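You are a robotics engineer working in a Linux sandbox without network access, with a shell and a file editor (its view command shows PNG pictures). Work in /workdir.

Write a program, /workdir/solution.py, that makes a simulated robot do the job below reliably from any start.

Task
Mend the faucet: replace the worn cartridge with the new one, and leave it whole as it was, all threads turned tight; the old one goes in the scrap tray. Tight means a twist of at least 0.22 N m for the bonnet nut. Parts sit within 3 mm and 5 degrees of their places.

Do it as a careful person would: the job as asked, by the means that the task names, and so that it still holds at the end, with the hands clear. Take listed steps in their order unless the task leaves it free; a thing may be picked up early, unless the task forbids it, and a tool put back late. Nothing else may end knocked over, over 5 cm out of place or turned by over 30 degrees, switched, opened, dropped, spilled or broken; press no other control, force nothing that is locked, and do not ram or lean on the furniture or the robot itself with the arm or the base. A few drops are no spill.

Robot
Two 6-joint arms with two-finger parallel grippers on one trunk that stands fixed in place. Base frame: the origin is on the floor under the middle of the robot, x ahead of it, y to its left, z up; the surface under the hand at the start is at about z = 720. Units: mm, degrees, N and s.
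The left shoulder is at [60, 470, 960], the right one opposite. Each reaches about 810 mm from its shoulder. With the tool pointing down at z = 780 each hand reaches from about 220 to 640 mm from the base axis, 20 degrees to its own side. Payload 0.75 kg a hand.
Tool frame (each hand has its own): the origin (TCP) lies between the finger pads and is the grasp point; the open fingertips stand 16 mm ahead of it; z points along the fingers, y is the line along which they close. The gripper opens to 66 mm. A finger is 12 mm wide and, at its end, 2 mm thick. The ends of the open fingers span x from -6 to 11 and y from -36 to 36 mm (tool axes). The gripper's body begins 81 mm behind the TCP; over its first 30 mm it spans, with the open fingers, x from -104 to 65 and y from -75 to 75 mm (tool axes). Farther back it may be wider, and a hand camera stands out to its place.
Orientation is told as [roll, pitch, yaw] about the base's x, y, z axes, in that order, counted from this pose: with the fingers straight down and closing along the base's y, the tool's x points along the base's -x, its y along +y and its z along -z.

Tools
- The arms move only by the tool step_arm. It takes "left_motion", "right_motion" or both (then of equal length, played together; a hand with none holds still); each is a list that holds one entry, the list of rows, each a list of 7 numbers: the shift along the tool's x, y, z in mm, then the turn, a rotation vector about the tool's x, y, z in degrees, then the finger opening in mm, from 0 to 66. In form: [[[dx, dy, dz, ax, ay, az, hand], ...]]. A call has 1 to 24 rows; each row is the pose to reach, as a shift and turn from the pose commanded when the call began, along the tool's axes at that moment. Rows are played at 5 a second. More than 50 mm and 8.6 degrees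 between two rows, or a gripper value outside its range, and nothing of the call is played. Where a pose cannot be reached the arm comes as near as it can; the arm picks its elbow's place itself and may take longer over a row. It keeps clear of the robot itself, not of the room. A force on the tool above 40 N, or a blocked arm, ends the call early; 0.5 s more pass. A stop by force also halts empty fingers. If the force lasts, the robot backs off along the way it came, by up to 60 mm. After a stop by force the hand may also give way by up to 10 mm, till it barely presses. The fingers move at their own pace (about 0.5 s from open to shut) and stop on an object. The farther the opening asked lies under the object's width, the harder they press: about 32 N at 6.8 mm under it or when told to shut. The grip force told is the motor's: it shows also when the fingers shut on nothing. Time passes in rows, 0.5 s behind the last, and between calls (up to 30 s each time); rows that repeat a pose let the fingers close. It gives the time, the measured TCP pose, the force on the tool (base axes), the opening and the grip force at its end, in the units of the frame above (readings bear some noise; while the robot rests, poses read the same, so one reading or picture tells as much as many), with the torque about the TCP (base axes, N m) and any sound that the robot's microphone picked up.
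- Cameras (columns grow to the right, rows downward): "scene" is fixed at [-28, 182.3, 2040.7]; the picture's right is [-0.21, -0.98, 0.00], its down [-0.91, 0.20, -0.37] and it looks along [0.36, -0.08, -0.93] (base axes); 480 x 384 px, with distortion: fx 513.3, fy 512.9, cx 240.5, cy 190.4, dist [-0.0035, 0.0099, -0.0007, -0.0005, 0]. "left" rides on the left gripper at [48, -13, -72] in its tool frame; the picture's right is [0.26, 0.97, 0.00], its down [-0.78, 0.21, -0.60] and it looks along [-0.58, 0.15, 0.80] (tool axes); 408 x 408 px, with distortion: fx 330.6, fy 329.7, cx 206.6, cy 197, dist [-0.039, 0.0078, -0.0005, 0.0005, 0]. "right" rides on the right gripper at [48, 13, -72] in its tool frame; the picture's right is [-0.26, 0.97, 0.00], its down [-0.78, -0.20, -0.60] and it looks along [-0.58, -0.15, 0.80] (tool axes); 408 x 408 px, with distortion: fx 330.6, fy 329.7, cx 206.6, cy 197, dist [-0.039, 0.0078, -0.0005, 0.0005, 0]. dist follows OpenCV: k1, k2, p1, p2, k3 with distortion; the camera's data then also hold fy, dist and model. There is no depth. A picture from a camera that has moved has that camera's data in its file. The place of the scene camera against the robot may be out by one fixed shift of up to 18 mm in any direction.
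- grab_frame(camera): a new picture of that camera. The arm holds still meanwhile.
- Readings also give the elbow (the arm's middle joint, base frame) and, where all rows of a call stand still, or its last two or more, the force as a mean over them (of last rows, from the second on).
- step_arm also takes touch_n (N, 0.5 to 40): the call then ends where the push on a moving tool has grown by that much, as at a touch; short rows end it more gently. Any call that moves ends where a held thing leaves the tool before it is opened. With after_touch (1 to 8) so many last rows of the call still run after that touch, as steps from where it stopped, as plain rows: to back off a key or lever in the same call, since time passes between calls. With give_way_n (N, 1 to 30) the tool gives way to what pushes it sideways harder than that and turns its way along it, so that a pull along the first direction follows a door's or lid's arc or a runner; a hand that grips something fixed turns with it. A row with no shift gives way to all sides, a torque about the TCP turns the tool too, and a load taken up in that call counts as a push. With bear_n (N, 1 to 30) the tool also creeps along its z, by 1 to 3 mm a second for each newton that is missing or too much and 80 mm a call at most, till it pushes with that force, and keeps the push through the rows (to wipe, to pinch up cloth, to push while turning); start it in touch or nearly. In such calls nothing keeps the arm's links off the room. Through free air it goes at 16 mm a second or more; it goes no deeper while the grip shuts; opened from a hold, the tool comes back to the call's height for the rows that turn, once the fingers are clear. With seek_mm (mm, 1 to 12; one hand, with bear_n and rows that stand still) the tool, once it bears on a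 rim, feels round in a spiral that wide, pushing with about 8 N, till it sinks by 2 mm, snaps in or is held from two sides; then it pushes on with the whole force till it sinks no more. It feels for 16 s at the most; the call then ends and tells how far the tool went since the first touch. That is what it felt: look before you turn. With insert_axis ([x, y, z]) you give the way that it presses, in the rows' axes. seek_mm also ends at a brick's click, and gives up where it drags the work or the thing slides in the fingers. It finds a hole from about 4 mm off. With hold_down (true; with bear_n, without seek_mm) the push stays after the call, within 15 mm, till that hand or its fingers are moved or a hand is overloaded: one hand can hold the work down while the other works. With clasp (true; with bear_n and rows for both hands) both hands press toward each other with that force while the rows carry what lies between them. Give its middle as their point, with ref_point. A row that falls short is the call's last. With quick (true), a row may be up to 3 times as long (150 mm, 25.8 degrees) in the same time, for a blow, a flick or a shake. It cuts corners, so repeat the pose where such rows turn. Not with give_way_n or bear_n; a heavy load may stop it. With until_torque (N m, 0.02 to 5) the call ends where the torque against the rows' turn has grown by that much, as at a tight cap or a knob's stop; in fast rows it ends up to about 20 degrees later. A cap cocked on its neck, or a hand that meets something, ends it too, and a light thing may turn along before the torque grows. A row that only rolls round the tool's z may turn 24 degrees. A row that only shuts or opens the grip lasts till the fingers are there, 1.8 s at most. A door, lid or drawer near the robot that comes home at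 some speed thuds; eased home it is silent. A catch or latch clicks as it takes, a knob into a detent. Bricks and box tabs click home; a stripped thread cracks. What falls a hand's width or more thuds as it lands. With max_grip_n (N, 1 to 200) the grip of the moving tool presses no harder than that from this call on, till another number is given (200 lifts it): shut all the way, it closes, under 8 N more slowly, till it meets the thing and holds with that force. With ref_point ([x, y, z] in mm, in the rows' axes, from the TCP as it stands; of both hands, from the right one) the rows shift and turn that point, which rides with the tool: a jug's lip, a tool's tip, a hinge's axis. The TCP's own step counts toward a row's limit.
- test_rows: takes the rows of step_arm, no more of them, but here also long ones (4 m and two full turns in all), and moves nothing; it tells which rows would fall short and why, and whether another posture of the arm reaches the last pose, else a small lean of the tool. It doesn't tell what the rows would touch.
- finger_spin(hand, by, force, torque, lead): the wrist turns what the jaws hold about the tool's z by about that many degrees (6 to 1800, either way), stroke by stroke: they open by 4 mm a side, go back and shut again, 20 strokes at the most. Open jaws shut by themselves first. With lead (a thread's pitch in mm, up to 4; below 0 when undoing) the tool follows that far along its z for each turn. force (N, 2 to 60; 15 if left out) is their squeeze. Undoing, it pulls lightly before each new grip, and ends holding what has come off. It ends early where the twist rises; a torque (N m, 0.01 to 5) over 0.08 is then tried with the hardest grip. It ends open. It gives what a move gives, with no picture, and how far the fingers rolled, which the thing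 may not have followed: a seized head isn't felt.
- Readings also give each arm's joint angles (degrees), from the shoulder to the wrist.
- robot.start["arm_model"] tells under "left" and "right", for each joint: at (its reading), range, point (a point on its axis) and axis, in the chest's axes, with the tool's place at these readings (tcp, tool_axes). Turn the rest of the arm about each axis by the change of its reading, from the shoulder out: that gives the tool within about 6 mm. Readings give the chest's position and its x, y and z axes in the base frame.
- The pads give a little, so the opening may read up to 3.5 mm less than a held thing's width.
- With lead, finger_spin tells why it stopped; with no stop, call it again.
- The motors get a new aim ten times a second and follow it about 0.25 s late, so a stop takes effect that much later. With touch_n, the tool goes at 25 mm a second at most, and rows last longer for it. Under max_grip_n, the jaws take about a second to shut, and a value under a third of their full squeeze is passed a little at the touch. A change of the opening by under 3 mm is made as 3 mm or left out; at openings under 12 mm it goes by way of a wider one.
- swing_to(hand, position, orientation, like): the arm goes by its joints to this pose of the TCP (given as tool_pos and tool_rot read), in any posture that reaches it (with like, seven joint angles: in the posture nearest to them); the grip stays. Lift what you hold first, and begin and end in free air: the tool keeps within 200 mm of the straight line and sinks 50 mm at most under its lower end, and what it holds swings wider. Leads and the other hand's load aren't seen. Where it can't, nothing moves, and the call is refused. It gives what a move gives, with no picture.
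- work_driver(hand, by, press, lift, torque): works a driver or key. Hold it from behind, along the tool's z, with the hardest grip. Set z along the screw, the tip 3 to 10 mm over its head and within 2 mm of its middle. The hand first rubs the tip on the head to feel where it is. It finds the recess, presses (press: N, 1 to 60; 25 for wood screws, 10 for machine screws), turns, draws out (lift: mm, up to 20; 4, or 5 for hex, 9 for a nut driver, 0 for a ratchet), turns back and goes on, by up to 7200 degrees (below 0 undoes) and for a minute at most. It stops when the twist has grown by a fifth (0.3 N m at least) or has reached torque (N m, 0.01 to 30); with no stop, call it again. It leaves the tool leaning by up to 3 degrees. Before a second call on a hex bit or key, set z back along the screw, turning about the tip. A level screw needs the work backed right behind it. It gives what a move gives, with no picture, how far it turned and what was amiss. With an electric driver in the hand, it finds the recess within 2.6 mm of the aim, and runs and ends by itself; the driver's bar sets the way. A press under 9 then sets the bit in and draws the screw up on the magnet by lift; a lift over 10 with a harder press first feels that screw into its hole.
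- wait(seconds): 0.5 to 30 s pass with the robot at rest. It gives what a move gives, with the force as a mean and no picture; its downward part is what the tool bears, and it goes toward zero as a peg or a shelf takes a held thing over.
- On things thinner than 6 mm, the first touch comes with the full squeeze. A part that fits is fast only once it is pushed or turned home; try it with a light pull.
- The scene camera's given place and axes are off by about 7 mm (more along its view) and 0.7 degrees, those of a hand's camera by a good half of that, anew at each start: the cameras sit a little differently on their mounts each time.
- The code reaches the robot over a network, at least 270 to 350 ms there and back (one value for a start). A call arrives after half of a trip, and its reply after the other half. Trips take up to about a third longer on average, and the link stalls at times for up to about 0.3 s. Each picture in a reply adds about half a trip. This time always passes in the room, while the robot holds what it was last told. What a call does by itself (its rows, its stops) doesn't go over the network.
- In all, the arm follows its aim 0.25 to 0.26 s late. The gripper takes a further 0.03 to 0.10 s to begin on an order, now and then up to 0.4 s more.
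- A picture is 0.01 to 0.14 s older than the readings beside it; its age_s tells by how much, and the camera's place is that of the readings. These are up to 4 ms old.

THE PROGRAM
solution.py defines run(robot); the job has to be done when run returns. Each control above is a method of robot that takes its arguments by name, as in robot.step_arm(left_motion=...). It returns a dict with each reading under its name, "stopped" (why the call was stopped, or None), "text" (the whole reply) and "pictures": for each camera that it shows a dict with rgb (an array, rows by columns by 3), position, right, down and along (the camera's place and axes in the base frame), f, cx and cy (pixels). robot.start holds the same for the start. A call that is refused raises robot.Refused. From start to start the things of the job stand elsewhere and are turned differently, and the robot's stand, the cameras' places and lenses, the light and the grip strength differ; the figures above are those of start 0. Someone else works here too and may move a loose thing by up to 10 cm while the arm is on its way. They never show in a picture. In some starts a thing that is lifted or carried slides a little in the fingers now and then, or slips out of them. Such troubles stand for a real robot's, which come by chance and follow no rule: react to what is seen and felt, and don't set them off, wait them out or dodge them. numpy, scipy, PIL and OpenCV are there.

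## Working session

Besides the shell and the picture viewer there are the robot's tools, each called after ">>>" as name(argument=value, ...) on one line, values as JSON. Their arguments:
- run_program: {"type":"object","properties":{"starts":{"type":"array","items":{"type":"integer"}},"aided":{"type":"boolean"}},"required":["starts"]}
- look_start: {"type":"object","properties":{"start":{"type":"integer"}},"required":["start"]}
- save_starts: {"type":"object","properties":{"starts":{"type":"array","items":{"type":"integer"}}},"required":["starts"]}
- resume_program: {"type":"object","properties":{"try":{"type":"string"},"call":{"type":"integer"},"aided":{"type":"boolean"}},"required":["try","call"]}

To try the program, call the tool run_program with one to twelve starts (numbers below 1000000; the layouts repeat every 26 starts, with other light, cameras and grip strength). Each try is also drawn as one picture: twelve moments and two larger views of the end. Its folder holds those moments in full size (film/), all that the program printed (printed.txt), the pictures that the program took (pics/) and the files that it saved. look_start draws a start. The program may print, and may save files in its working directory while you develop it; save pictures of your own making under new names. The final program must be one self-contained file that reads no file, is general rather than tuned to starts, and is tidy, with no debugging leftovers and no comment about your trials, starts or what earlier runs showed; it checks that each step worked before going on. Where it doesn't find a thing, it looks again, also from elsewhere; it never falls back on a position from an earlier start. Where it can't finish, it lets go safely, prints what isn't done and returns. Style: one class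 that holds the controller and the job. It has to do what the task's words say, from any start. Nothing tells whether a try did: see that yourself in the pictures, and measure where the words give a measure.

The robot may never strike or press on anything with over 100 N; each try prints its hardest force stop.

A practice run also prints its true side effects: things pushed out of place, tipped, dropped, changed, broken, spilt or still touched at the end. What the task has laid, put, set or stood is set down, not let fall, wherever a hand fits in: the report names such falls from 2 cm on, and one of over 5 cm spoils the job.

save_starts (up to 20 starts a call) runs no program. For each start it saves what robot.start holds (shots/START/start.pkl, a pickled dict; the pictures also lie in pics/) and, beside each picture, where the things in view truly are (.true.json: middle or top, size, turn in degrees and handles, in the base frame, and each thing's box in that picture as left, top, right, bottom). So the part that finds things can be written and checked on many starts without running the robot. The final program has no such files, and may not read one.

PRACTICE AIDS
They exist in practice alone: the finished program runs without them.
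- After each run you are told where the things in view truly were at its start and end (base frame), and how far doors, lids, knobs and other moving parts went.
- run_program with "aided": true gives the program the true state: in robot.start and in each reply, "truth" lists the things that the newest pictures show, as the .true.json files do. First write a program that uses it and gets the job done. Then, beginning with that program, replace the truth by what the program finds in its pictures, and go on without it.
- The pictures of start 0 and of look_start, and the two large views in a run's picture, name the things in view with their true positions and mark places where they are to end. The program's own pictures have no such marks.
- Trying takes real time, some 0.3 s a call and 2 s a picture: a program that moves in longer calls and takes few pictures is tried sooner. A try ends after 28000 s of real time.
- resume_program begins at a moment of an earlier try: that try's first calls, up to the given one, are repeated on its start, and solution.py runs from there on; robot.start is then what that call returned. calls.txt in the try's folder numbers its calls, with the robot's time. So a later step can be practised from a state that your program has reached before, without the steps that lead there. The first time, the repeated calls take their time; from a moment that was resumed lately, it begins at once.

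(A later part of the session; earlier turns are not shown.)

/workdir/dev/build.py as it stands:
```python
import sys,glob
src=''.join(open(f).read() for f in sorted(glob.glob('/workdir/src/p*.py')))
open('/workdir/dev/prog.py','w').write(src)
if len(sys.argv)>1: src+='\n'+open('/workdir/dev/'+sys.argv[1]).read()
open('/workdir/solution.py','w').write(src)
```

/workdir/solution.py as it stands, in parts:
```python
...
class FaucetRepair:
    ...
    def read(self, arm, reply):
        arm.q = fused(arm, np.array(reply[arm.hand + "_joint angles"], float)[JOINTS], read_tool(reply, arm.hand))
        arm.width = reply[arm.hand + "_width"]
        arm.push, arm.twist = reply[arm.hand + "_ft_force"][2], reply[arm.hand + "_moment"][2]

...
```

```bash
cd /workdir; cat src/p2.py src/p3.py | tail -n +331
```

```text
                break
            aim, full = leading(arm, q, force)
            if not self.aim_at(arm, [aim] * 2):
                force = most = 0.85 * force
            before, left = left, true_tool(arm)[2, 3] - tool[2, 3]
            if before - left > 0.9:
                stalls = 0
            elif force >= most or not full or arm.push > 33:
                stalls += 1
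            else:
                force = min(most, force + 1.5 + force / 5)
        self.relax(arm)
        return left

    def draw(self, arm, height, hauls):
        """Pull straight up by a height, setting the hand upright between hauls. Tells whether it gets there."""
        start = true_tool(arm)
        for _ in range(hauls):
            gap, going = np.zeros(6), True
            while going and gap[2] < height and norm(gap[3:5]) < 2.4:
                going = self.send(arm, [between(arm.aim, raised(arm.aim, way)) for way in (2.5, 5)])
                going &= arm.aim[2, 3] - chain(arm, arm.q)[0][2, 3] < 72
                gap = gap_to(start, true_tool(arm))
            self.relax(arm)
            if gap[2] >= height:
                return True
            self.glide(arm, raised(start, gap[2]))
        return False

    def roll(self, arm, angle, rate, **options):
        """Turn the tool about its own axis, clockwise from above, by so many degrees a row."""
        count = int(abs(angle) / rate) + 1
        return self.send(arm, [(0, 0, 0, 0, 0, angle * k / count) for k in range(1, count + 1)], **options)

    def set_jaws(self, arm, opening, **options):
        arm.opening = opening
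        self.send(arm, [np.zeros(6)] * 2, **options)

    def grip(self, arm, name, tool, width):
        """Shut the jaws on a part, from about the planned pose of the tool, and make sure that they have it."""
        self.set_jaws(arm, 0)
        if not -4.5 < arm.width - width < 2.5:
            raise RuntimeError("the fingers have missed the " + NAMES[name])
        arm.held, arm.hold, arm.gripped = name, inverse(true_tool(arm)) @ self.places[name], arm.width
        arm.hold[1, 3] = (inverse(tool) @ self.places[name])[1, 3]

    def let_go(self, arm):
        if arm.held and arm.held not in self.fitted:
            self.places[arm.held] = settled(arm.held, true_tool(arm) @ arm.hold)
        arm.held = None
        self.set_jaws(arm, OPEN)

    # ------------------------------------------------------------ keeping clear

    def partner(self, arm):
        return self.arms[arm is self.arms[0]]

    def nearest(self, point):
        return min(self.arms, key=lambda arm: norm(point - arm.shoulder))

    def solids(self, *but):
        """(shape, pose) of the things that stand about."""
        gone = but + tuple(arm.held for arm in self.arms)
        solids = [(SHAPES[name], place) for name, place in self.places.items() if name not in gone]
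        return solids + [(PERCH, self.places["faucet"])] if self.lost and not {"faucet", "perch"} & set(but) else solids

    def clear(self, arm, path, margins, load=None, but=(), opening=None):
        """Whether the arm keeps these margins to all things at these joint angles. load: (part, its pose in the tool)."""
        load = load or (arm.held and (arm.held, arm.hold))
        extra = hand_points(arm.hand, opening or arm.width)
        if load:
            extra = np.vstack([extra, body_of(*load)[::3]])
        points = np.array([arm_points(arm, q, extra) for q in path])
        skin = -np.reshape(margins, (-1, 1))
        return not any(inside(shape, carry(inverse(place), points), skin - shape.get("berth", 0)).any()
                       for shape, place in self.solids(*but))

    def in_leaflet(self, points, depth):
        """Whether any of these points is that deep in the leaflet's stand."""
        return "leaflet" in self.places and inside(SHAPES["leaflet"], carry(inverse(self.places["leaflet"]), points), depth).any()

    def past_leaflet(self, arm, tool, height, load):
        """The least height, from this one on, that takes the hand from a pose out of the leaning leaflet's berth."""
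        points = carry(tool, np.vstack([hand_points(arm.hand, OPEN), *([body_of(*load)] if load else [])]))
        while height < 150 and self.in_leaflet(points + height * UP, -22):
            height += 10
        return height

    def route(self, arm, goal):
        """The lowest way for the joints to the goal that clears all things, as its corners.

        Its margin grows with the distance from its ends, which may be as close to things as they are.
        """
        near = norm(gap_to(true_tool(arm), true_tool(arm, goal))[:2]) < 40
        heights = [0] * int(near) + [TABLE + height for height in (*range(130, 270, 14), 290, 330, 370, 410)]
        leeways = [next((margin for margin in range(0, -60, -3) if self.clear(arm, [q], margin)), -60) for q in (arm.q, goal)]
        cautions = [(margin, 0, []) for margin in (22, 12, 4)] + [(8, ease, ["perch"]) for ease in (0, 4, 10, 20)]
        for (margin, ease, but), back, height in itertools.product(cautions, ((0, 0), (110, 0), (0, 110)), heights):
            first, last = (backed_joints(arm, q, way) for q, way in zip((arm.q, goal), back))
            if first is None or last is None:
                continue
            corners = [arm.q, first, lifted_joints(arm, first, height), lifted_joints(arm, last, height), last, goal]
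            if any(q is None for q in corners):
                continue
            path = [q for a, b in zip(corners, corners[1:]) for leg in paced(arm, a, b, 0.5) for q in leg]
            spots = np.array([true_tool(arm, q)[:3, 3] for q in path])
            gaps = [spots - end for end in (spots[0], spots[-1])]
            margins = np.min([leeway + np.minimum(0.4 * abs(gap[:, 2]), 6) + 0.3 * norm(gap[:, :2], 1)
                              for leeway, gap in zip(leeways, gaps)], 0)
            sagging = spots[:, 2].min() < min(spots[0, 2], spots[-1, 2]) - 8
            if not sagging and self.clear(arm, path, np.minimum(margins - ease, margin), but=but):
                return corners
        raise RuntimeError("there is no clear way for the %s arm" % arm.hand)

    def travel(self, arm, goal):
        """Take the arm to these joint angles, over whatever stands in the way, with an idle other one drawn back."""
        if not self.partner(arm).held and not np.allclose(goal, self.berth(arm)):
            self.park(self.partner(arm))
        for pace in (1, 0.5, 0.3):
            self.anchor(arm)
            arm.trim = np.zeros(6)
            corners = self.route(arm, goal)
            legs = [leg for a, b in zip(corners, corners[1:]) if a is not b for leg in paced(arm, a, b, pace)]
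            if all(self.follow(arm, leg) for leg in legs):
                return
        raise RuntimeError("the %s arm is stopped on its way" % arm.hand)

    def berth(self, arm):
        """The joints that draw an arm back in front of its shoulder, out of the way and out of the picture."""
        return joints_for(arm, upright(arm.shoulder + (200, 0.05 * arm.shoulder[1], 100)) @ FINGERS_DOWN)

    def park(self, arm):
        if abs(self.berth(arm) - arm.q).max() > 8:
            self.travel(arm, self.berth(arm))

    # ------------------------------------------------------------ seeing

    def scene(self):
        picture = self.robot.grab_frame(camera="scene")["pictures"]["scene"]
        return make_view(picture, camera_pose(picture))

    def look(self, arm, fingers=False):
        """A view from a hand's camera. It can also serve to measure where the camera sits on the hand."""
        picture = self.robot.grab_frame(camera=arm.hand)["pictures"][arm.hand]
        arm.q = fused(arm, arm.q, camera_pose(picture) @ inverse(arm.mount))
        tool = true_tool(arm)
        view = make_view(picture, tool @ nudged(arm.mount, arm.error[12:]))
        if fingers:
            fit = locate(view, [(finger_shape(arm.width), np.eye(4))], tool, np.array([4, 4, 5, .4, .4, .4]), 28, 40)
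            if fit["support"] > 0.5:
                tool = fit["pose"]
                arm.sightings.append(sighting(view, fit, None))
        mask_fingers(view, tool, arm.width)
        return view

    def face(self, arm, point, distance, side, lean=0):
        """Bring a hand's camera to where it sees a point from a distance and a side. Tells whether it can."""
        line = np.array([0.31, -0.31, 0.9] if arm.held else [0, -0.25, 0.97])
        tool = upright(point, bearing(point - arm.shoulder) + side) @ FINGERS_DOWN @ pose(-carry(arm.mount, line * distance))
        for angle in range(lean, 61, 5):
            q = joints_for(arm, tipped(arm, tool, point, angle))
            if q is not None and self.clear(arm, [q], 25):
                with suppress(RuntimeError):
                    self.travel(arm, q)
                    return True
                break
        return False
```

```bash
cd /workdir; cat src/p4.py
```

```text
    def seat(self, name):
        return raised(self.places["faucet"], PARTS[name]["seat"])

    def put_faucet(self, place):
        self.places["faucet"] = place
        self.places.update({name: self.seat(name) for name in self.fitted})

    def calibrate(self, arm, free=False):
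        """Find the arm's errors from all its sightings. The faucet's place is found with them if it is free."""
        def faucet(values):
            return self.places["faucet"] @ upright((*values[:2], RIM), values[2])

        def misfit(values):
            error = values[:18]
            mount = nudged(arm.mount, error[12:])
            parts = [error / ARM_ERROR, values[18:] / (40 if free else 0.01)]
            for q, seen, weight in arm.sightings:
                wanted = ALONE if q is None else inverse(true_tool(arm, q, error)) @ faucet(values[18:])
                off = weight @ between(mount @ seen, wanted)
                parts.append(off / (1 + off @ off / 400) ** 0.25)
            return np.concatenate(parts)

        values = least_squares(misfit, np.r_[arm.error, 0, 0, 0], x_scale=np.r_[ARM_ERROR, 3, 3, 1]).x
        arm.error = values[:18]
        if free:
            self.put_faucet(raised(faucet(values[18:]), -RIM))

    def sight_faucet(self, arm, view):
        """Find the faucet in a view by the lever's dots and its outline, and note it for the arm's calibration."""
        group = [(SHAPES["faucet"], pose(-RIM * UP))]
        group += [(SHAPES[name], pose((PARTS[name]["seat"] - RIM) * UP)) for name in self.fitted if name != "nut"]
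        blockers = [(SHAPES["nut"], self.seat("nut"))] if self.fitted[-1:] == ["nut"] else []
        known = sum(q is not None for q, _, _ in arm.sightings)
        guesses = [raised(self.places["faucet"], RIM)] if known else []
        if "lever" in self.fitted:
            top = PARTS["lever"]["seat"]
            guesses += [raised(lever, RIM - top) for lever in lever_dots(view, TABLE + top + 28.8)[:2]]
        for guess in guesses:
            spread = np.array([8, 8, 8, 3.5, 3.5, 4])
            fit = locate(view, group, guess, spread / (1 + known), 16, 400 // (1 + known), blockers)
            if fit["support"] > 0.45 and fit["shown"] > 0.4:
                fit = refine(view, group, fit["pose"], fit["pose"], 3 * spread, blockers)
                arm.sightings.append(sighting(view, fit, arm.q))
                return fit["pose"]
        return None

    def learn_arm(self, arm, views):
        """Look at the faucet from several sides to learn how the arm and its camera are truly built."""
        seen = 0
        for view in views:
            if self.face(arm, self.places["faucet"][:3, 3] + RIM * UP, *view):
                if self.sight_faucet(arm, self.look(arm, fingers=True)) is not None:
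                    self.calibrate(arm, arm is self.main)
                    seen += 1
        if seen < 2 or all(q is not None for q, _, _ in arm.sightings):
            raise RuntimeError("the %s hand's camera does not see enough of the faucet" % arm.hand)

    def find_faucet(self, scene):
        """Look from high up where the scene suggests the faucet, till a hand's camera sees it."""
        guesses = [place for _, place in faucet_guesses(scene)
                   if min(norm((place[:3, 3] - arm.shoulder)[:2]) for arm in self.arms) < REACH + 40]
        for place, (distance, side) in itertools.product(guesses, ((280, 0), (300, 60), (300, -60))):
            self.put_faucet(place)
            self.main = arm = self.nearest(place[:3, 3])
            if self.face(arm, place[:3, 3] + RIM * UP, distance, side):
                rim = self.sight_faucet(arm, self.look(arm, fingers=True))
                if rim is not None:
                    self.put_faucet(upright((*rim[:2, 3], TABLE), yaw_of(rim)))
                    self.calibrate(arm, True)
                    return
        raise RuntimeError("the faucet is not to be seen")

    def find_leaflet(self, scene):
        score, leaflet = leaflet_guess(scene, self.places["faucet"] @ upright((-205, 0, 0), 180), (120, 240), 36)
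        if score > 0.35:
            self.places["leaflet"] = leaflet

    def measure_leaflet(self):
        """Find the leaflet more exactly with a hand's camera, if one gets near it."""
        foot = upright(self.places["leaflet"][:3, 3], yaw_of(self.places["leaflet"]))
        arm = self.nearest(foot[:3, 3])
        if self.face(arm, foot[:3, 3], 330, 0):
            score, leaflet = leaflet_guess(self.look(arm), foot, (36, 36), 7)
            if score > 0.2:
                self.places["leaflet"] = leaflet

    def survey(self):
        """Find the things, and calibrate both arms on the faucet."""
        for arm in self.arms:
            arm.sightings, arm.error = [], np.zeros(18)
            self.park(arm)
        self.first_scene = scene = self.scene()
        self.find_faucet(scene)
        self.find_leaflet(scene)
        self.places.update(wall=self.places["faucet"], tray=tray_guess(scene)[1],
                           new=tinted_spots(scene, "blue", TABLE + 25)[0][1])
        self.learn_arm(self.main, ((220, 80), (220, -80), (260, 0, 20), (190, 0)))
        self.learn_arm(self.partner(self.main), ((260, 0, 20), (220, 70, 20), (220, -70, 20), (200, 0, 20)))
        return True

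    def blockers(self, *but):
        """The faucet and the parts on it, which may hide things."""
        return [(SHAPES[name], self.places[name]) for name in ["faucet", *self.fitted] if name not in but]

    def scan(self, arm, name):
        """A view for finding a loose thing, without the other things' edges, the leaflet's drawings and what the hand holds."""
        view = self.look(arm)
        mask_edges(view, self.blockers())
        for solid in self.solids(name, "faucet", "table", "trunk", "leaflet", "wall", *self.fitted):
            mask_edges(view, [solid])
        if "leaflet" in self.places:
            sheet = project(view, carry(self.places["leaflet"], grid(range(25, 303, 20), range(-200, 201, 20))))
            mask(view, sheet[(abs(sheet - view["centre"]) < 1.3 * view["focus"]).all(1)])
        if arm.held:
            mask(view, project(view, body_of(arm.held, true_tool(arm) @ arm.hold)))
        return view

    def sight(self, arm, name):
        """Look for a loose thing from where the arm is, and note its place. Tells whether it is seen."""
        view, expected, blockers = self.scan(arm, name), self.places[name], self.blockers()
        if name == "tray":
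            share, place = tray_guess(view, expected)
            self.places[name] = place if share > 0.3 else expected
            return share > 0.3
        if sample(view["free"], project(view, body_of(name, expected))).mean() < 0.1:
            return False
        standing, turn = tilt_of(expected) < 20 and expected[2, 3] < TABLE + 22, PARTS[name]["vague"]
        if standing and tilt_of(expected) < 1:
            expected = upright((*expected[:2, 3], TABLE), yaw_of(expected))
        spread = (6, 6, 1.5, 0.5, 0.5, turn) if expected[2, 3] == TABLE else (4, 4, 4, 3, 3, turn)
        fit = find_part(view, name, expected, spread, 20, blockers)
        if standing and (fit is None or fit["support"] < 0.6):
            fits = [find_part(view, name, guess, (6, 6, 1.5, 0.5, 0.5, turn), 12, blockers)
                    for guess in standing_guesses(view, name, expected[:2, 3], blockers)]
            fit = max(filter(None, fits + [fit]), key=lambda fit: fit["support"], default=None)
        if fit:
            self.places[name] = settled(name, fit["pose"])
        return fit is not None

    def find(self, arm, name):
        """Look for a loose thing from where the arm is, then from higher up and from other sides."""
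        if self.sight(arm, name):
            return
        for distance, side in ((300, 0), (340, 80), (340, -80)):
            if self.face(arm, self.places[name][:3, 3], distance, side) and self.sight(arm, name):
                return
        if name in PARTS:
            self.mislay(name, self.places[name])
        raise RuntimeError("the %s is not to be seen" % NAMES[name])

    def identify(self, name, spot, turn):
        """Look at a spot from two sides for a part that lies there any way up. Gives (score, pose)."""
        arm, perched = self.nearest(spot), spot[2] > TABLE + SLAB
        by_slab = (abs(carry(inverse(self.places["faucet"]), spot)[:2]) < (95, 120)).all()
        levels = [] if perched else [TABLE, TABLE + SLAB][:1 + by_slab]
        views, fits, blockers = [], [(0, None)], self.blockers()
        for distance, side in ((230, 0), (210, 80), (210, -80), (200, 150), (310, 30), (310, -60), (310, 110)):
            if not self.face(arm, spot + 15 * UP, distance, side + turn):
                continue
            views.insert(0, self.scan(arm, name))
            families = perched_poses(name, self.seat(name)) if perched else [
                family for level in levels for family in lying_poses(name, (*spot[:2], level))]
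            guesses = likeliest(views[0], name, families, blockers) + [place for score, place in fits[:3] if score]
            if name == "lever":
                swivels = [[guess @ pose(turn=turn * UP) for turn in range(0, 360, 15)] for guess in guesses[:3]]
                guesses += likeliest(views[0], name, swivels, blockers)
            fits = [borne_out(views, name, guess, levels, blockers) for guess in guesses]
            fits = sorted([fit for fit in fits if not self.taken(middle_of(name, fit[1]))] + [(0, None)], key=lambda fit: -fit[0])
            if len(views) == 2 or fits[0][0] < 0.35:
                break
            spot = np.r_[middle_of(name, fits[0][1])[:2], spot[2]]
        return fits[0][0] * (0.6 + 0.2 * len(views)), fits[0][1]

    def taken(self, point, within=25):
        """Whether another loose part is known to be about a point."""
        return any(norm(point - middle_of(name, place)) < within
                   for name, place in self.places.items() if name in PARTS and name not in self.fitted)

    def seek(self, name):
        """Search for a lost part where the scene has changed, on the faucet, and round where it was. Tells whether it is found."""
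        for arm in self.arms:
            self.park(arm)
        scene, last, top = self.scene(), np.r_[self.lost[name][:2], TABLE], self.places["faucet"][:3, 3] + RIM * UP
        self.find_leaflet(scene)
        if "leaflet" in self.places:
            self.measure_leaflet()
        spots = sorted(changed_spots(scene, self.first_scene) + [top],
                       key=lambda spot: norm((spot - last)[:2]) + 400 * self.taken(spot, 50))
        spots += [last + (x, y, 0) for x, y in itertools.product((0, -80, 80), repeat=2)]
        spots = [spot for spot in spots if inside(WORKTOP, carry(inverse(self.places["faucet"]), spot))
                 and not self.in_leaflet(spot + 20 * UP, 8)]
        best = (0, None)
        for turn in (40 * self.variant, 40 * self.variant - 50):
            for spot in spots:
                best = max(best, self.identify(name, spot, turn), key=lambda fit: fit[0])
                if best[0] > 0.56:
                    break
            if best[0] > 0.47:
                break
        del self.lost[name]
        if best[0] < 0.42:
            return False
        self.places[name] = place = settled(name, best[1])
        if tilt_of(place) < 1 and norm((place - self.seat(name))[:2, 3]) < 5:
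            self.fitted.append(name)
        for other in [other for other in self.places if other in NAMES and other not in [name, *self.fitted]]:
            if norm((self.places[other] - place)[:3, 3]) < 170:
                self.find(self.nearest(place[:3, 3]), other)
        return True

    def check_hold(self, arm):
        """See how the held part lies in the fingers, since it may have slid in them."""
        view, group = self.look(arm), [(SHAPES[arm.held], arm.hold)]
        tool = true_tool(arm)
        fits = []
        for slide, spread in itertools.product((0, 9, 18), ((2, 0.8, 4, 1.5, 4, 2), (5, 1, 6, 3, 14, 5))):
            fits.append(locate(view, group, raised(tool, -slide), np.array(spread), 20, 80))
            if fits[-1]["support"] > 0.55 and fits[-1]["shown"] > 0.3:
                break
        fit = max(fits, key=lambda fit: fit["support"] * (fit["shown"] > 0.3))
        if fit["support"] < 0.42 or fit["shown"] <= 0.3:
            raise RuntimeError("the %s is not seen in the fingers" % NAMES[arm.held])
        arm.hold = inverse(tool) @ fit["pose"] @ arm.hold

    def gauge(self, view, name):
        """Note how far a view shows a part of the faucet to stand above its seat, and give that height."""
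        seat = upright(self.seat(name)[:3, 3], yaw_of(self.places[name]))
        spread = np.array([0.6, 0.6, 8, 1, 1, PARTS[name]["vague"] if name in ROUND else 2])
        fits = [locate(view, [(SHAPES[name], ALONE)], raised(seat, height), spread, 12, 24, self.blockers(name))
                for height in np.arange(0, PARTS[name]["entry"] + 1, 10)]
        fit = max(fits, key=lambda fit: fit["support"] - 0.1 * norm((fit["pose"] - seat)[:2, 3]))
        if fit["support"] < 0.45 or (name == "lever" and not looks_right(view, name, fit["pose"], ())):
            if self.variant:
                self.mislay(name, seat)
            raise RuntimeError("the %s is not seen on the faucet" % NAMES[name])
        height = fit["pose"][2, 3] - seat[2, 3]
        self.places[name] = raised(seat, height if height > 3 else 0)
        return height

    # ------------------------------------------------------------ planning

    def stance(self, arm, name, place, hold, loaded, margin=7, opening=OPEN):
        """The joints for hovering over a part's place, or None if the hand can't get down there with this hold.

        A margin under -2 only takes from the berth of the leaflet, whose place is known just roughly.
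        """
        tool, on_faucet = place @ inverse(hold), place[2, 3] > TABLE + 80 and tilt_of(place) < 45
        load, path = (name, hold) if loaded else None, [joints_for(arm, tool)]
        for height in (10, 30, self.past_leaflet(arm, tool, 50, (name, hold))):
            path.append(None if path[-1] is None else joints_for(arm, raised(tool, height), path[-1]))
        if path[-1] is None or not over_floor(arm.hand, tool, opening, min(body_of(name, place)[:, 2].min(), TABLE + 5)):
            return None
        but = (name, "faucet", *self.fitted) if on_faucet else (name, "table")
        if not (self.clear(arm, path, margin, load, but, opening)
                and (margin >= -2 or self.clear(arm, path, -2, load, (*but, "leaflet"), opening))):
            return None
        return joints_for(arm, raised(tool, headroom(name)), path[-1]) if on_faucet else path[-1]

    def free_spots(self, name, room):
        """Spots on the table near the faucet that have this much room all round."""
        spots = carry(self.places["faucet"], grid(range(-175, 176, 25), range(-425, 426, 25)))
        for shape, place in self.solids(name, "table"):
            columns = carry(inverse(place), spots[:, None] + np.outer((10, 40, 80, 160, 240), UP))
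            spots = spots[~inside(shape, columns, -room).any(1)]
        return spots

    def resting_spots(self, arm, name):
        """Where an arm may lay a part aside, the handiest spot first, sparing those that both arms reach."""
        spots = self.free_spots(name, 55)
        out = [norm((spots - each.shoulder)[:, :2], 1) for each in sorted(self.arms, key=lambda each: each is not arm)]
        cost = 0.5 * norm(spots - self.places["faucet"][:3, 3], 1) + 2 * abs(out[0] - 400).clip(90) + 3 * (720 - out[1]).clip(0)
        cost += 2 * (330 - spots[:, 0]).clip(0)
        for room in (70, 85, 100, 115):
            cost += 30 * ~(spots[:, None] == self.free_spots(name, room)).all(2).any(1)
        return spots[np.argsort(cost)]

    def goals(self, arm, name, goal, hold):
        """The poses at which a part would be where it should, the best first."""
        turns = (0, 30, -30, 60, -60, 90, -90, 120, -120, 150, -150, 180)
        if goal == "faucet":
            return [self.seat(name) @ pose(turn=(yaw_of(FINGERS_DOWN @ hold) + 180 + turn) * UP) for turn in turns
                    ] if name in ROUND else [self.seat(name)]
        if goal == "tray":
            spots = carry(self.places["tray"], [(x, y, 4) for y in (0, -12, 12) for x in (0, -26, 26)])
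        elif goal in ("table", "aside"):
            spots = self.resting_spots(arm, name)
        elif name in ROUND:
            spots = np.array([(*goal[:2], TABLE)])
        else:
            return [upright((*goal[:2], TABLE), goal[2] + turn) for turn in (0, 8, -8)]
        held, rests = FINGERS_DOWN @ hold, [ALONE]
        if goal in ("aside", "tray"):
            rests = [resting(name, attitude(name, held) + share * held[2, :3]) for share in (0, 0.7)]
        return [upright(spot, bearing(spot - arm.shoulder) + yaw_of(held @ inverse(rest)) + turn) @ rest
                for rest in rests if tilt_of(rest @ inverse(held)) < 66 for spot in spots[:40] for turn in turns]

    def landing(self, arm, name, goal, hold):
        """(pose, joints for hovering) at which an arm can put a part held like this, or None."""
        for place in self.goals(arm, name, goal, hold):
            hover = self.stance(arm, name, place, hold, True)
            if hover is not None:
                return place, hover
        return None

    def meeting(self, giver, name, hold, held_by, least):
        """How the other hand can take a part the right way up out of a hold of some width, with the least room, or None.

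        Gives the joints of the giver, those of the taker just short of the part, and the taker's grasp.
        """
        taker = self.partner(giver)
        choices = [(grasp, width) for grasp, width in grasps(name, UPRIGHT, False, self.variant)
                   if over_floor(taker.hand, grasp, OPEN, 0)]
        theirs = hand_sweep(giver.hand, inverse(hold), held_by)
        rooms = [cdist(theirs, hand_sweep(taker.hand, grasp, width)).min() for grasp, width in choices]
        choices = [choice for room, choice in sorted(zip(rooms, choices), key=lambda item: -min(item[0], 20)) if room > least]
        toward = (taker.shoulder - giver.shoulder) / norm(taker.shoulder - giver.shoulder)
        spots = itertools.product((160, 220, 280, 340), (400, 340, 460), (0, -100, 100))
        for (z, x, y), (grasp, width) in itertools.product(spots, choices[:4]):
            facing = tipping((inverse(hold) - grasp)[:3, 2], toward)
            places = [pose((x, y, TABLE + z), roll * toward) @ facing for roll in range(0, 360, 30)]
            for place in sorted(places, key=lambda place: round((place @ grasp)[2, 2], 1))[:8]:
                giving, taking = joints_for(giver, place @ inverse(hold)), joints_for(taker, place @ grasp)
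                if giving is None or taking is None:
                    continue
                clear_of, short_of = (joints_for(arm, true_tool(arm, q) @ pose(-way * UP), q)
                                      for arm, q, way in ((giver, giving, 75), (taker, taking, 60)))
                if (clear_of is not None and short_of is not None and self.clear(giver, [giving, clear_of], 28, (name, hold), [name])
                        and self.clear(taker, [taking, short_of], 28, but=[name])):
                    return giving, short_of, grasp, width
        return None

    def direct_way(self, name, start, goal, margin=7, only=None):
        """How one arm, or only a given one, takes a part from a pose to a goal, or None.

        The goal may also be the other "hand", a spot "aside" as the part lies, or (x, y, yaw) on the table.
        """
        up = attitude(name, start)
        if name in ROUND and abs(start[2, 2]) > 0.999:
            start = upright(start[:3, 3], yaw_of(self.places["faucet"])) @ tipping(up, UP)
        exact = goal == "faucet" or (name in self.fitted and start[2, 3] > TABLE + 80)
        arms = [only or self.main] if exact or only else sorted(self.arms, key=lambda arm: norm(start[:3, 3] - arm.shoulder))
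        for (grasp, width), arm in itertools.product(grasps(name, up, exact, self.variant), arms):
            hold, opening = inverse(grasp), OPEN if up == UPRIGHT else min(OPEN, width + 16)
            hover = self.stance(arm, name, start, hold, False, margin, opening)
            if hover is None:
                continue
            if self.meeting(arm, name, hold, width, 13) if goal == "hand" else self.landing(arm, name, goal, hold):
                return SimpleNamespace(arm=arm, tool=start @ grasp, width=width, opening=opening, hover=hover, goal=goal)
        return None

    def way_by_table(self, name, start, goal, margin, only=None):
        """How to take a part to a spot on the table from which it can be taken on to its goal, or None."""
        spots = self.free_spots(name, 48) if self.direct_way(name, start, "table", margin) else np.zeros((0, 3))
        shared = np.max([norm(spots - arm.shoulder, 1) for arm in self.arms], 0) + 2 * (290 - spots[:, 0]).clip(0)
        for spot, yaw in itertools.product(spots[np.argsort(shared)][:30], [0] if name in ROUND else range(0, 360, 45)):
            if self.direct_way(name, upright(spot, yaw), goal, only=only):
                if way := self.direct_way(name, start, (*spot[:2], yaw), margin):
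                    return way
        return None

    def ways(self, name, goal, margin):
        """The moves that take a part toward its goal, the best first. One that has fallen over is first stood up."""
        start = self.places[name]
        if tilt_of(start) < 1:
            for step, only in ((goal, None), ("table", self.main)):
                yield self.direct_way(name, start, step, margin, only)
                yield self.way_by_table(name, start, step, margin, only)
        else:
            for step in ["tray"] * (goal == "tray") + ["table", "hand", "aside"]:
                yield self.direct_way(name, start, step, margin)

    def plan(self, name, goal):
        for margin in (7, 2, -2, -8, -14, -20, -26):
            for way in filter(None, self.ways(name, goal, margin)):
                return way
        raise RuntimeError("neither arm can bring the %s to the %s" % (NAMES[name], goal))
```

```bash
cd /workdir; cat src/p5.py
```

```text
    # ------------------------------------------------------------ handling

    def resight(self, arm, name):
        """Add a look at the faucet from where the arm is to its calibration, and see how its top part sits."""
        view = self.look(arm, fingers=True)
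        if self.gauge(view, name) < 3 and self.sight_faucet(arm, view) is not None:
            self.calibrate(arm, arm is self.main)

    def reach(self, arm, tool, back):
        """Bring the hand straight to a pose from a side."""
        for stop, within in ((pose(22 * back) @ tool, 2), (tool, 1)):
            self.glide(arm, stop)
            self.settle(arm, stop, within)

    def rise(self, arm, height):
        """Take the hand straight up, as far as the arm's length and the spout allow."""
        for way in range(self.past_leaflet(arm, true_tool(arm), height, arm.held and (arm.held, arm.hold)), 0, -5):
            tool = raised(true_tool(arm), way)
            q = joints_for(arm, tool, arm.q)
            if q is not None and (tool[2, 3] - way > TABLE + RIM or self.clear(arm, [q], 4, but=[*PARTS, "tray", "leaflet"])):
                self.glide(arm, tool)
                return

    def approach(self, name, goal):
        """Hover over a part with the arm and turn of the hand that suit its goal, wherever it is by now."""
        for _ in range(6):
            way = self.plan(name, goal)
            self.travel(way.arm, way.hover)
            expected = self.places[name]
            if name in self.fitted:
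                self.resight(way.arm, name)
            else:
                self.find(way.arm, name)
            seen = turned_like(name, self.places[name], expected)
            if norm(between(expected, seen)) < 6 and abs(way.arm.q - way.hover).max() < 3:
                way.tool = seen @ inverse(expected) @ way.tool
                return way
        raise RuntimeError("the %s does not stay where it is seen" % NAMES[name])

    def pick(self, name, goal):
        """Take a part off the faucet or the table. Gives the arm and where it is to put the part."""
        way = self.approach(name, goal)
        arm, tool, height = way.arm, way.tool, self.places[name][2, 3]
        arm.opening = way.opening
        back = UP - tool[2, 1] * tool[:3, 1]
        self.reach(arm, tool, back / norm(back))
        if name == "nut" and name in self.fitted:
            self.unscrew(arm, tool)
        else:
            self.grip(arm, name, tool, way.width)
        if name in self.fitted:
            off = raised(tool, self.seat(name)[2, 3] - height + PARTS[name]["entry"] + 4)
            if not self.draw(arm, off[2, 3] - true_tool(arm)[2, 3], 1 if name == "nut" else 6):
                raise RuntimeError("the %s does not come off" % NAMES[name])
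            self.fitted.remove(name)
            self.glide(arm, raised(off, headroom(name) - PARTS[name]["entry"] - 4))
        else:
            self.rise(arm, 60 if height > TABLE + 80 else 30)
        before = arm.hold
        self.check_hold(arm)
        sunk = (true_tool(arm) @ (before - arm.hold))[2, 3]
        if sunk > 4:
            self.rise(arm, int(sunk) + 4)
        return arm, way.goal

    def hand_over(self, giver):
        """Pass the held part to the other hand, which takes it the right way up. Gives that arm."""
        name, taker = giver.held, self.partner(giver)
        meeting = self.meeting(giver, name, giver.hold, giver.width, 8)
        if meeting is None:
            raise RuntimeError("the other hand can't take the %s as it is held" % NAMES[name])
        giving, taking, grasp, width = meeting
        self.travel(giver, giving)
        self.check_hold(giver)
        self.travel(taker, taking)
        expected = true_tool(giver) @ giver.hold
        fit = find_part(self.look(taker), name, expected, (5, 5, 5, 3, 3, PARTS[name]["vague"]), 35, ())
        if fit is None:
            raise RuntimeError("the %s is not seen in the other hand" % NAMES[name])
        self.places[name], tool = fit["pose"], turned_like(name, fit["pose"], expected) @ grasp
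        try:
            self.reach(taker, tool, -tool[:3, 2])
            self.grip(taker, name, tool, width)
        finally:
            idle = giver if taker.held else taker
            self.let_go(idle)
            self.glide(idle, true_tool(idle) @ pose(-70 * UP))
        return taker

    def hover_for(self, arm, goal):
        """Carry the held part to above its goal and check the hold. Gives the pose that the part is to have."""
        for _ in range(3):
            landing = self.landing(arm, arm.held, goal, arm.hold)
            if landing is None:
                raise RuntimeError("the %s can't be put in place as it is held" % NAMES[arm.held])
            hold = arm.hold
            self.travel(arm, landing[1])
            self.check_hold(arm)
            if norm(between(hold, arm.hold)) < 6:
                break
        return landing[0]

    def set_down(self, arm, place, doubt=8):
        """Lower the held part, the last bit by feel, till it rests at a place; let go and draw back."""
        tool = place @ inverse(arm.hold)
        self.glide(arm, raised(tool, doubt))
        self.bear(arm, raised(tool, -20), 3)
        self.let_go(arm)
        self.rise(arm, 50)

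    def put(self, arm, goal):
        """Set the held part down on the table or in the tray, and see that it is there."""
        name, place = arm.held, self.hover_for(arm, goal)
        for _ in range(3 if goal == "tray" else 0):
            expected = self.places["tray"]
            self.find(arm, "tray")
            place = self.hover_for(arm, goal)
            if norm((self.places["tray"] - expected)[:3, 3]) < 30:
                break
        self.set_down(arm, place)
        self.find(arm, name)

    def enter(self, arm, place):
        """Feel for the opening with light pecks, each a little to another side. Gives the tool's pose at the seat."""
        entry = PARTS[arm.held]["entry"]
        for ring, angle in [(0, 0)] + [(ring, angle) for ring in (1.2, 2.4) for angle in (0, 120, 240, 60, 180, 300)]:
            tool = pose(carry(upright((0, 0, 0), angle), (ring, 0, 0))) @ place @ inverse(arm.hold)
            self.glide(arm, raised(tool, entry + 5))
            self.settle(arm, raised(tool, entry + 5), 0.6)
            if self.bear(arm, raised(tool, entry - 8), 4) < 3.5:
                return tool
            self.glide(arm, raised(tool, entry + 8))
            self.check_hold(arm)
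        raise RuntimeError("the %s does not find its way in" % NAMES[arm.held])

    def press_home(self, arm, name):
        """Press on a part of the faucet with the fingertips."""
        height, opening = PARTS[name]["top"]
        tool = upright(self.seat(name)[:3, 3] + (height + 16) * UP, yaw_of(true_tool(arm) @ FINGERS_DOWN)) @ FINGERS_DOWN
        over = raised(tool, self.places[name][2, 3] - self.seat(name)[2, 3] + 7)
        self.glide(arm, raised(over, 12))
        self.set_jaws(arm, opening)
        self.glide(arm, over)
        self.settle(arm, over, 0.8)
        self.bear(arm, raised(tool, -5), 30)
        self.rise(arm, 25)
        self.set_jaws(arm, OPEN)

    def fit(self, arm):
        """Put the held part on its seat in the faucet, and see that it sits there."""
        name, snaps, place = arm.held, self.snaps, self.hover_for(arm, "faucet")
        tool = self.enter(arm, place)
        self.fitted.append(name)
        self.places[name] = place
        self.bear(arm, raised(tool, -3 if name == "new" else -8), 3 if name == "nut" else 24)
        self.let_go(arm)
        if name == "nut":
            self.tighten(arm, upright(place[:3, 3] + NUT_GRIP, yaw_of(tool @ FINGERS_DOWN)) @ FINGERS_DOWN)
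        self.rise(arm, 45)
        for presses in range(3):
            if presses:
                self.press_home(arm, name)
            if self.gauge(self.look(arm), name) < 2.5 and (presses or self.snaps > snaps or name not in SNAPPING):
                return
            if name == "nut":
                break
        raise RuntimeError("the %s does not go home" % NAMES[name])

    # ------------------------------------------------------------ the nut

    def sweep(self, arm, tool):
        """How far the hand can roll from a pose round the nut, back and clockwise."""
        q, ends = joints_for(arm, tool, arm.q), []
        for way in (-1, 1):
            angle, step = 0, np.eye(6)[5] * np.sign(arm.axes[5] @ arm.home[:3, 2])
            while abs((q + step * (angle + 10 * way))[5]) < 160 and self.clear(
                    arm, [q + step * (angle + 10 * way)], 10, but=("faucet", *self.fitted)):
                angle += 10 * way
            ends.append(angle)
        return ends

    def regrip(self, arm, tool, angle):
        """Let go of the nut, roll the open hand to an angle, and take the nut again."""
        if arm.held:
            self.let_go(arm)
        rolled = tool @ pose(turn=angle * UP)
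        q = joints_for(arm, tool, arm.q if abs(between(true_tool(arm), tool)[5]) < 90 else None)
        self.roll(arm, (q[5] - arm.q[5]) * np.sign(arm.axes[5] @ arm.home[:3, 2]) + angle, 20)
        self.settle(arm, rolled, 1)
        self.grip(arm, "nut", rolled, NUT_WIDTH)

    def unscrew(self, arm, tool):
        """Turn the nut back stroke by stroke till it is off its thread; end holding it."""
        tool = raised(tool, 1)
        back, forth = self.sweep(arm, tool)
        for _ in range(0, 1260, min(forth - back, 330)):
            self.regrip(arm, tool, forth)
            self.roll(arm, -min(forth - back, 330), 14)
        self.regrip(arm, tool, 0)

    def nip_up(self, arm):
        """Turn the nut on by small steps while it resists. Tells whether it is tight by then."""
        readings = []
        for _ in range(16):
            self.roll(arm, 1.5, 2)
            readings.append(arm.twist)
            if min(readings[-2:]) > TIGHT or (len(readings) > 3 and max(readings[-3:]) < 0.17):
                break
        return min(readings[-2:]) > TIGHT

    def tighten(self, arm, tool):
        """Turn the nut down stroke by stroke till it is tight."""
        tool = raised(tool, 1)
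        back, forth = self.sweep(arm, tool)
        turned = 0
        while turned < 2200:
            self.regrip(arm, tool, back)
            start = arm.q[5]
            while (stroke := min(forth - back - 15 - abs(arm.q[5] - start), 70)) > 10 and turned < 2200:
                before = arm.q[5]
                free = self.roll(arm, stroke, 7 if turned < 700 else 3, until_torque=0.14) and arm.twist < 0.2
                if not free and self.nip_up(arm):
                    self.let_go(arm)
                    return
                turned += max(abs(arm.q[5] - before), 20)
        raise RuntimeError("the bonnet nut does not come tight")

    # ------------------------------------------------------------ the job

    def free_hands(self):
        """After a mishap: set down what a hand still carries, open the hands and draw them back."""
        for arm in self.arms:
            if arm.held and arm.held not in self.fitted:
                self.rise(arm, 25)
                with suppress(RuntimeError):
                    self.check_hold(arm)
                landings = (self.landing(arm, arm.held, goal, arm.hold) for goal in ("table", "aside"))
                place, hover = next(filter(None, landings), (None, None))
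                if place is None:
                    raise RuntimeError("there is no place to set the %s down" % NAMES[arm.held])
                self.travel(arm, hover)
                self.set_down(arm, place, 28)
            elif true_tool(arm)[2, 3] < TABLE + 220 or arm.opening < OPEN:
                self.let_go(arm)
                self.rise(arm, 45)

    def laid(self, name, goal):
        """Whether a part lies in the tray, or stands on the table, as the goal asks."""
        place = self.places[name]
        in_tray = (abs(middle_of(name, inverse(self.places["tray"]) @ place) - 25 * UP) < (52, 37, 25)).all()
        standing = tilt_of(place) < 1 and place[2, 3] < TABLE + 22
        return goal == ("tray" if in_tray else "table" if standing else None)

    def bring(self, name, goal):
        """Move a part toward its goal. Tells whether it is there, and not just on the table for a new grip."""
        if self.laid(name, goal):
            return True
        try:
            arm, step = self.pick(name, goal)
        except RuntimeError:
            if name in self.places and name not in self.fitted + [arm.held for arm in self.arms]:
                self.mislay(name, self.places[name])
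            raise
        if step == "faucet":
            self.fit(arm)
        elif step == "hand":
            self.put(self.hand_over(arm), "table")
        else:
            self.put(arm, step)
        return step == "faucet" or self.laid(name, goal)

    def persist(self, step, *arguments):
        """Repeat a step till it tells that it is done. After a mishap the hands are freed, then the grip is varied."""
        mishaps, upset = 0, False
        for _ in range(10):
            self.variant = max(0, mishaps - 1)
            try:
                if upset:
                    self.free_hands()
                upset = False
                if not all(self.seek(name) for name in list(self.lost)):
                    return False
                if step(*arguments):
                    return True
            except Exception as mishap:
                print("Mishap:", mishap)
                mishaps, upset = mishaps + 1, True
        return False

    def withdraw(self):
        self.free_hands()
        for arm in self.arms:
            self.park(arm)
        return True

    def work(self):
        steps = list(STEPS)
        if self.persist(self.survey):
            while steps and self.persist(self.bring, *steps[0]):
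                steps.pop(0)
        for name, goal in steps:
            print("Not done: the %s is not brought to the %s." % (NAMES[name], goal))
        if not self.persist(self.withdraw):
            print("Not done: the hands are not clear.")
        elif not steps:
            print("The faucet is mended, and the worn cartridge is in the scrap tray.")


def run(robot):
    FaucetRepair(robot).work()
```

```bash
cd /workdir; awk 'length>120{print FILENAME":"FNR":"length}' src/p*.py | tr '\n' ' '; cd dev; python build.py; python - <<'E'
import ast,re
s=open('/workdir/solution.py').read()
t=ast.parse(s)
names=[]
for n in ast.walk(t):
    if isinstance(n,(ast.FunctionDef,)): names.append(n.name)
for n in t.body:
    if isinstance(n,ast.Assign):
        for x in ast.walk(n.targets[0]):
            if isinstance(x,ast.Name): names.append(x.id)
print([n for n in names if len(re.findall(r'\b%s\b'%n,s))<2])
E
python -m pyflakes /workdir/solution.py 2>&1 | head
```

```text
src/p1.py:200:121 src/p1.py:506:126 src/p1.py:516:121 src/p1.py:578:125 src/p1.py:592:136 src/p1.py:608:123 src/p1.py:620:122 src/p1.py:673:128 src/p1.py:685:133 src/p1.py:702:124 src/p1.py:709:134 src/p2.py:147:124 src/p2.py:207:122 src/p3.py:189:122 src/p3.py:201:130 src/p3.py:217:126 src/p3.py:280:125 src/p4.py:106:128 src/p4.py:168:130 src/p4.py:180:131 src/p4.py:251:121 src/p4.py:271:128 src/p4.py:306:121 src/p4.py:315:126 src/p4.py:327:133 src/p4.py:341:125 src/p4.py:348:121 src/p5.py:21:126 src/p5.py:140:121 ['run', '__init__']
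python3.13: No module named pyflakes
```

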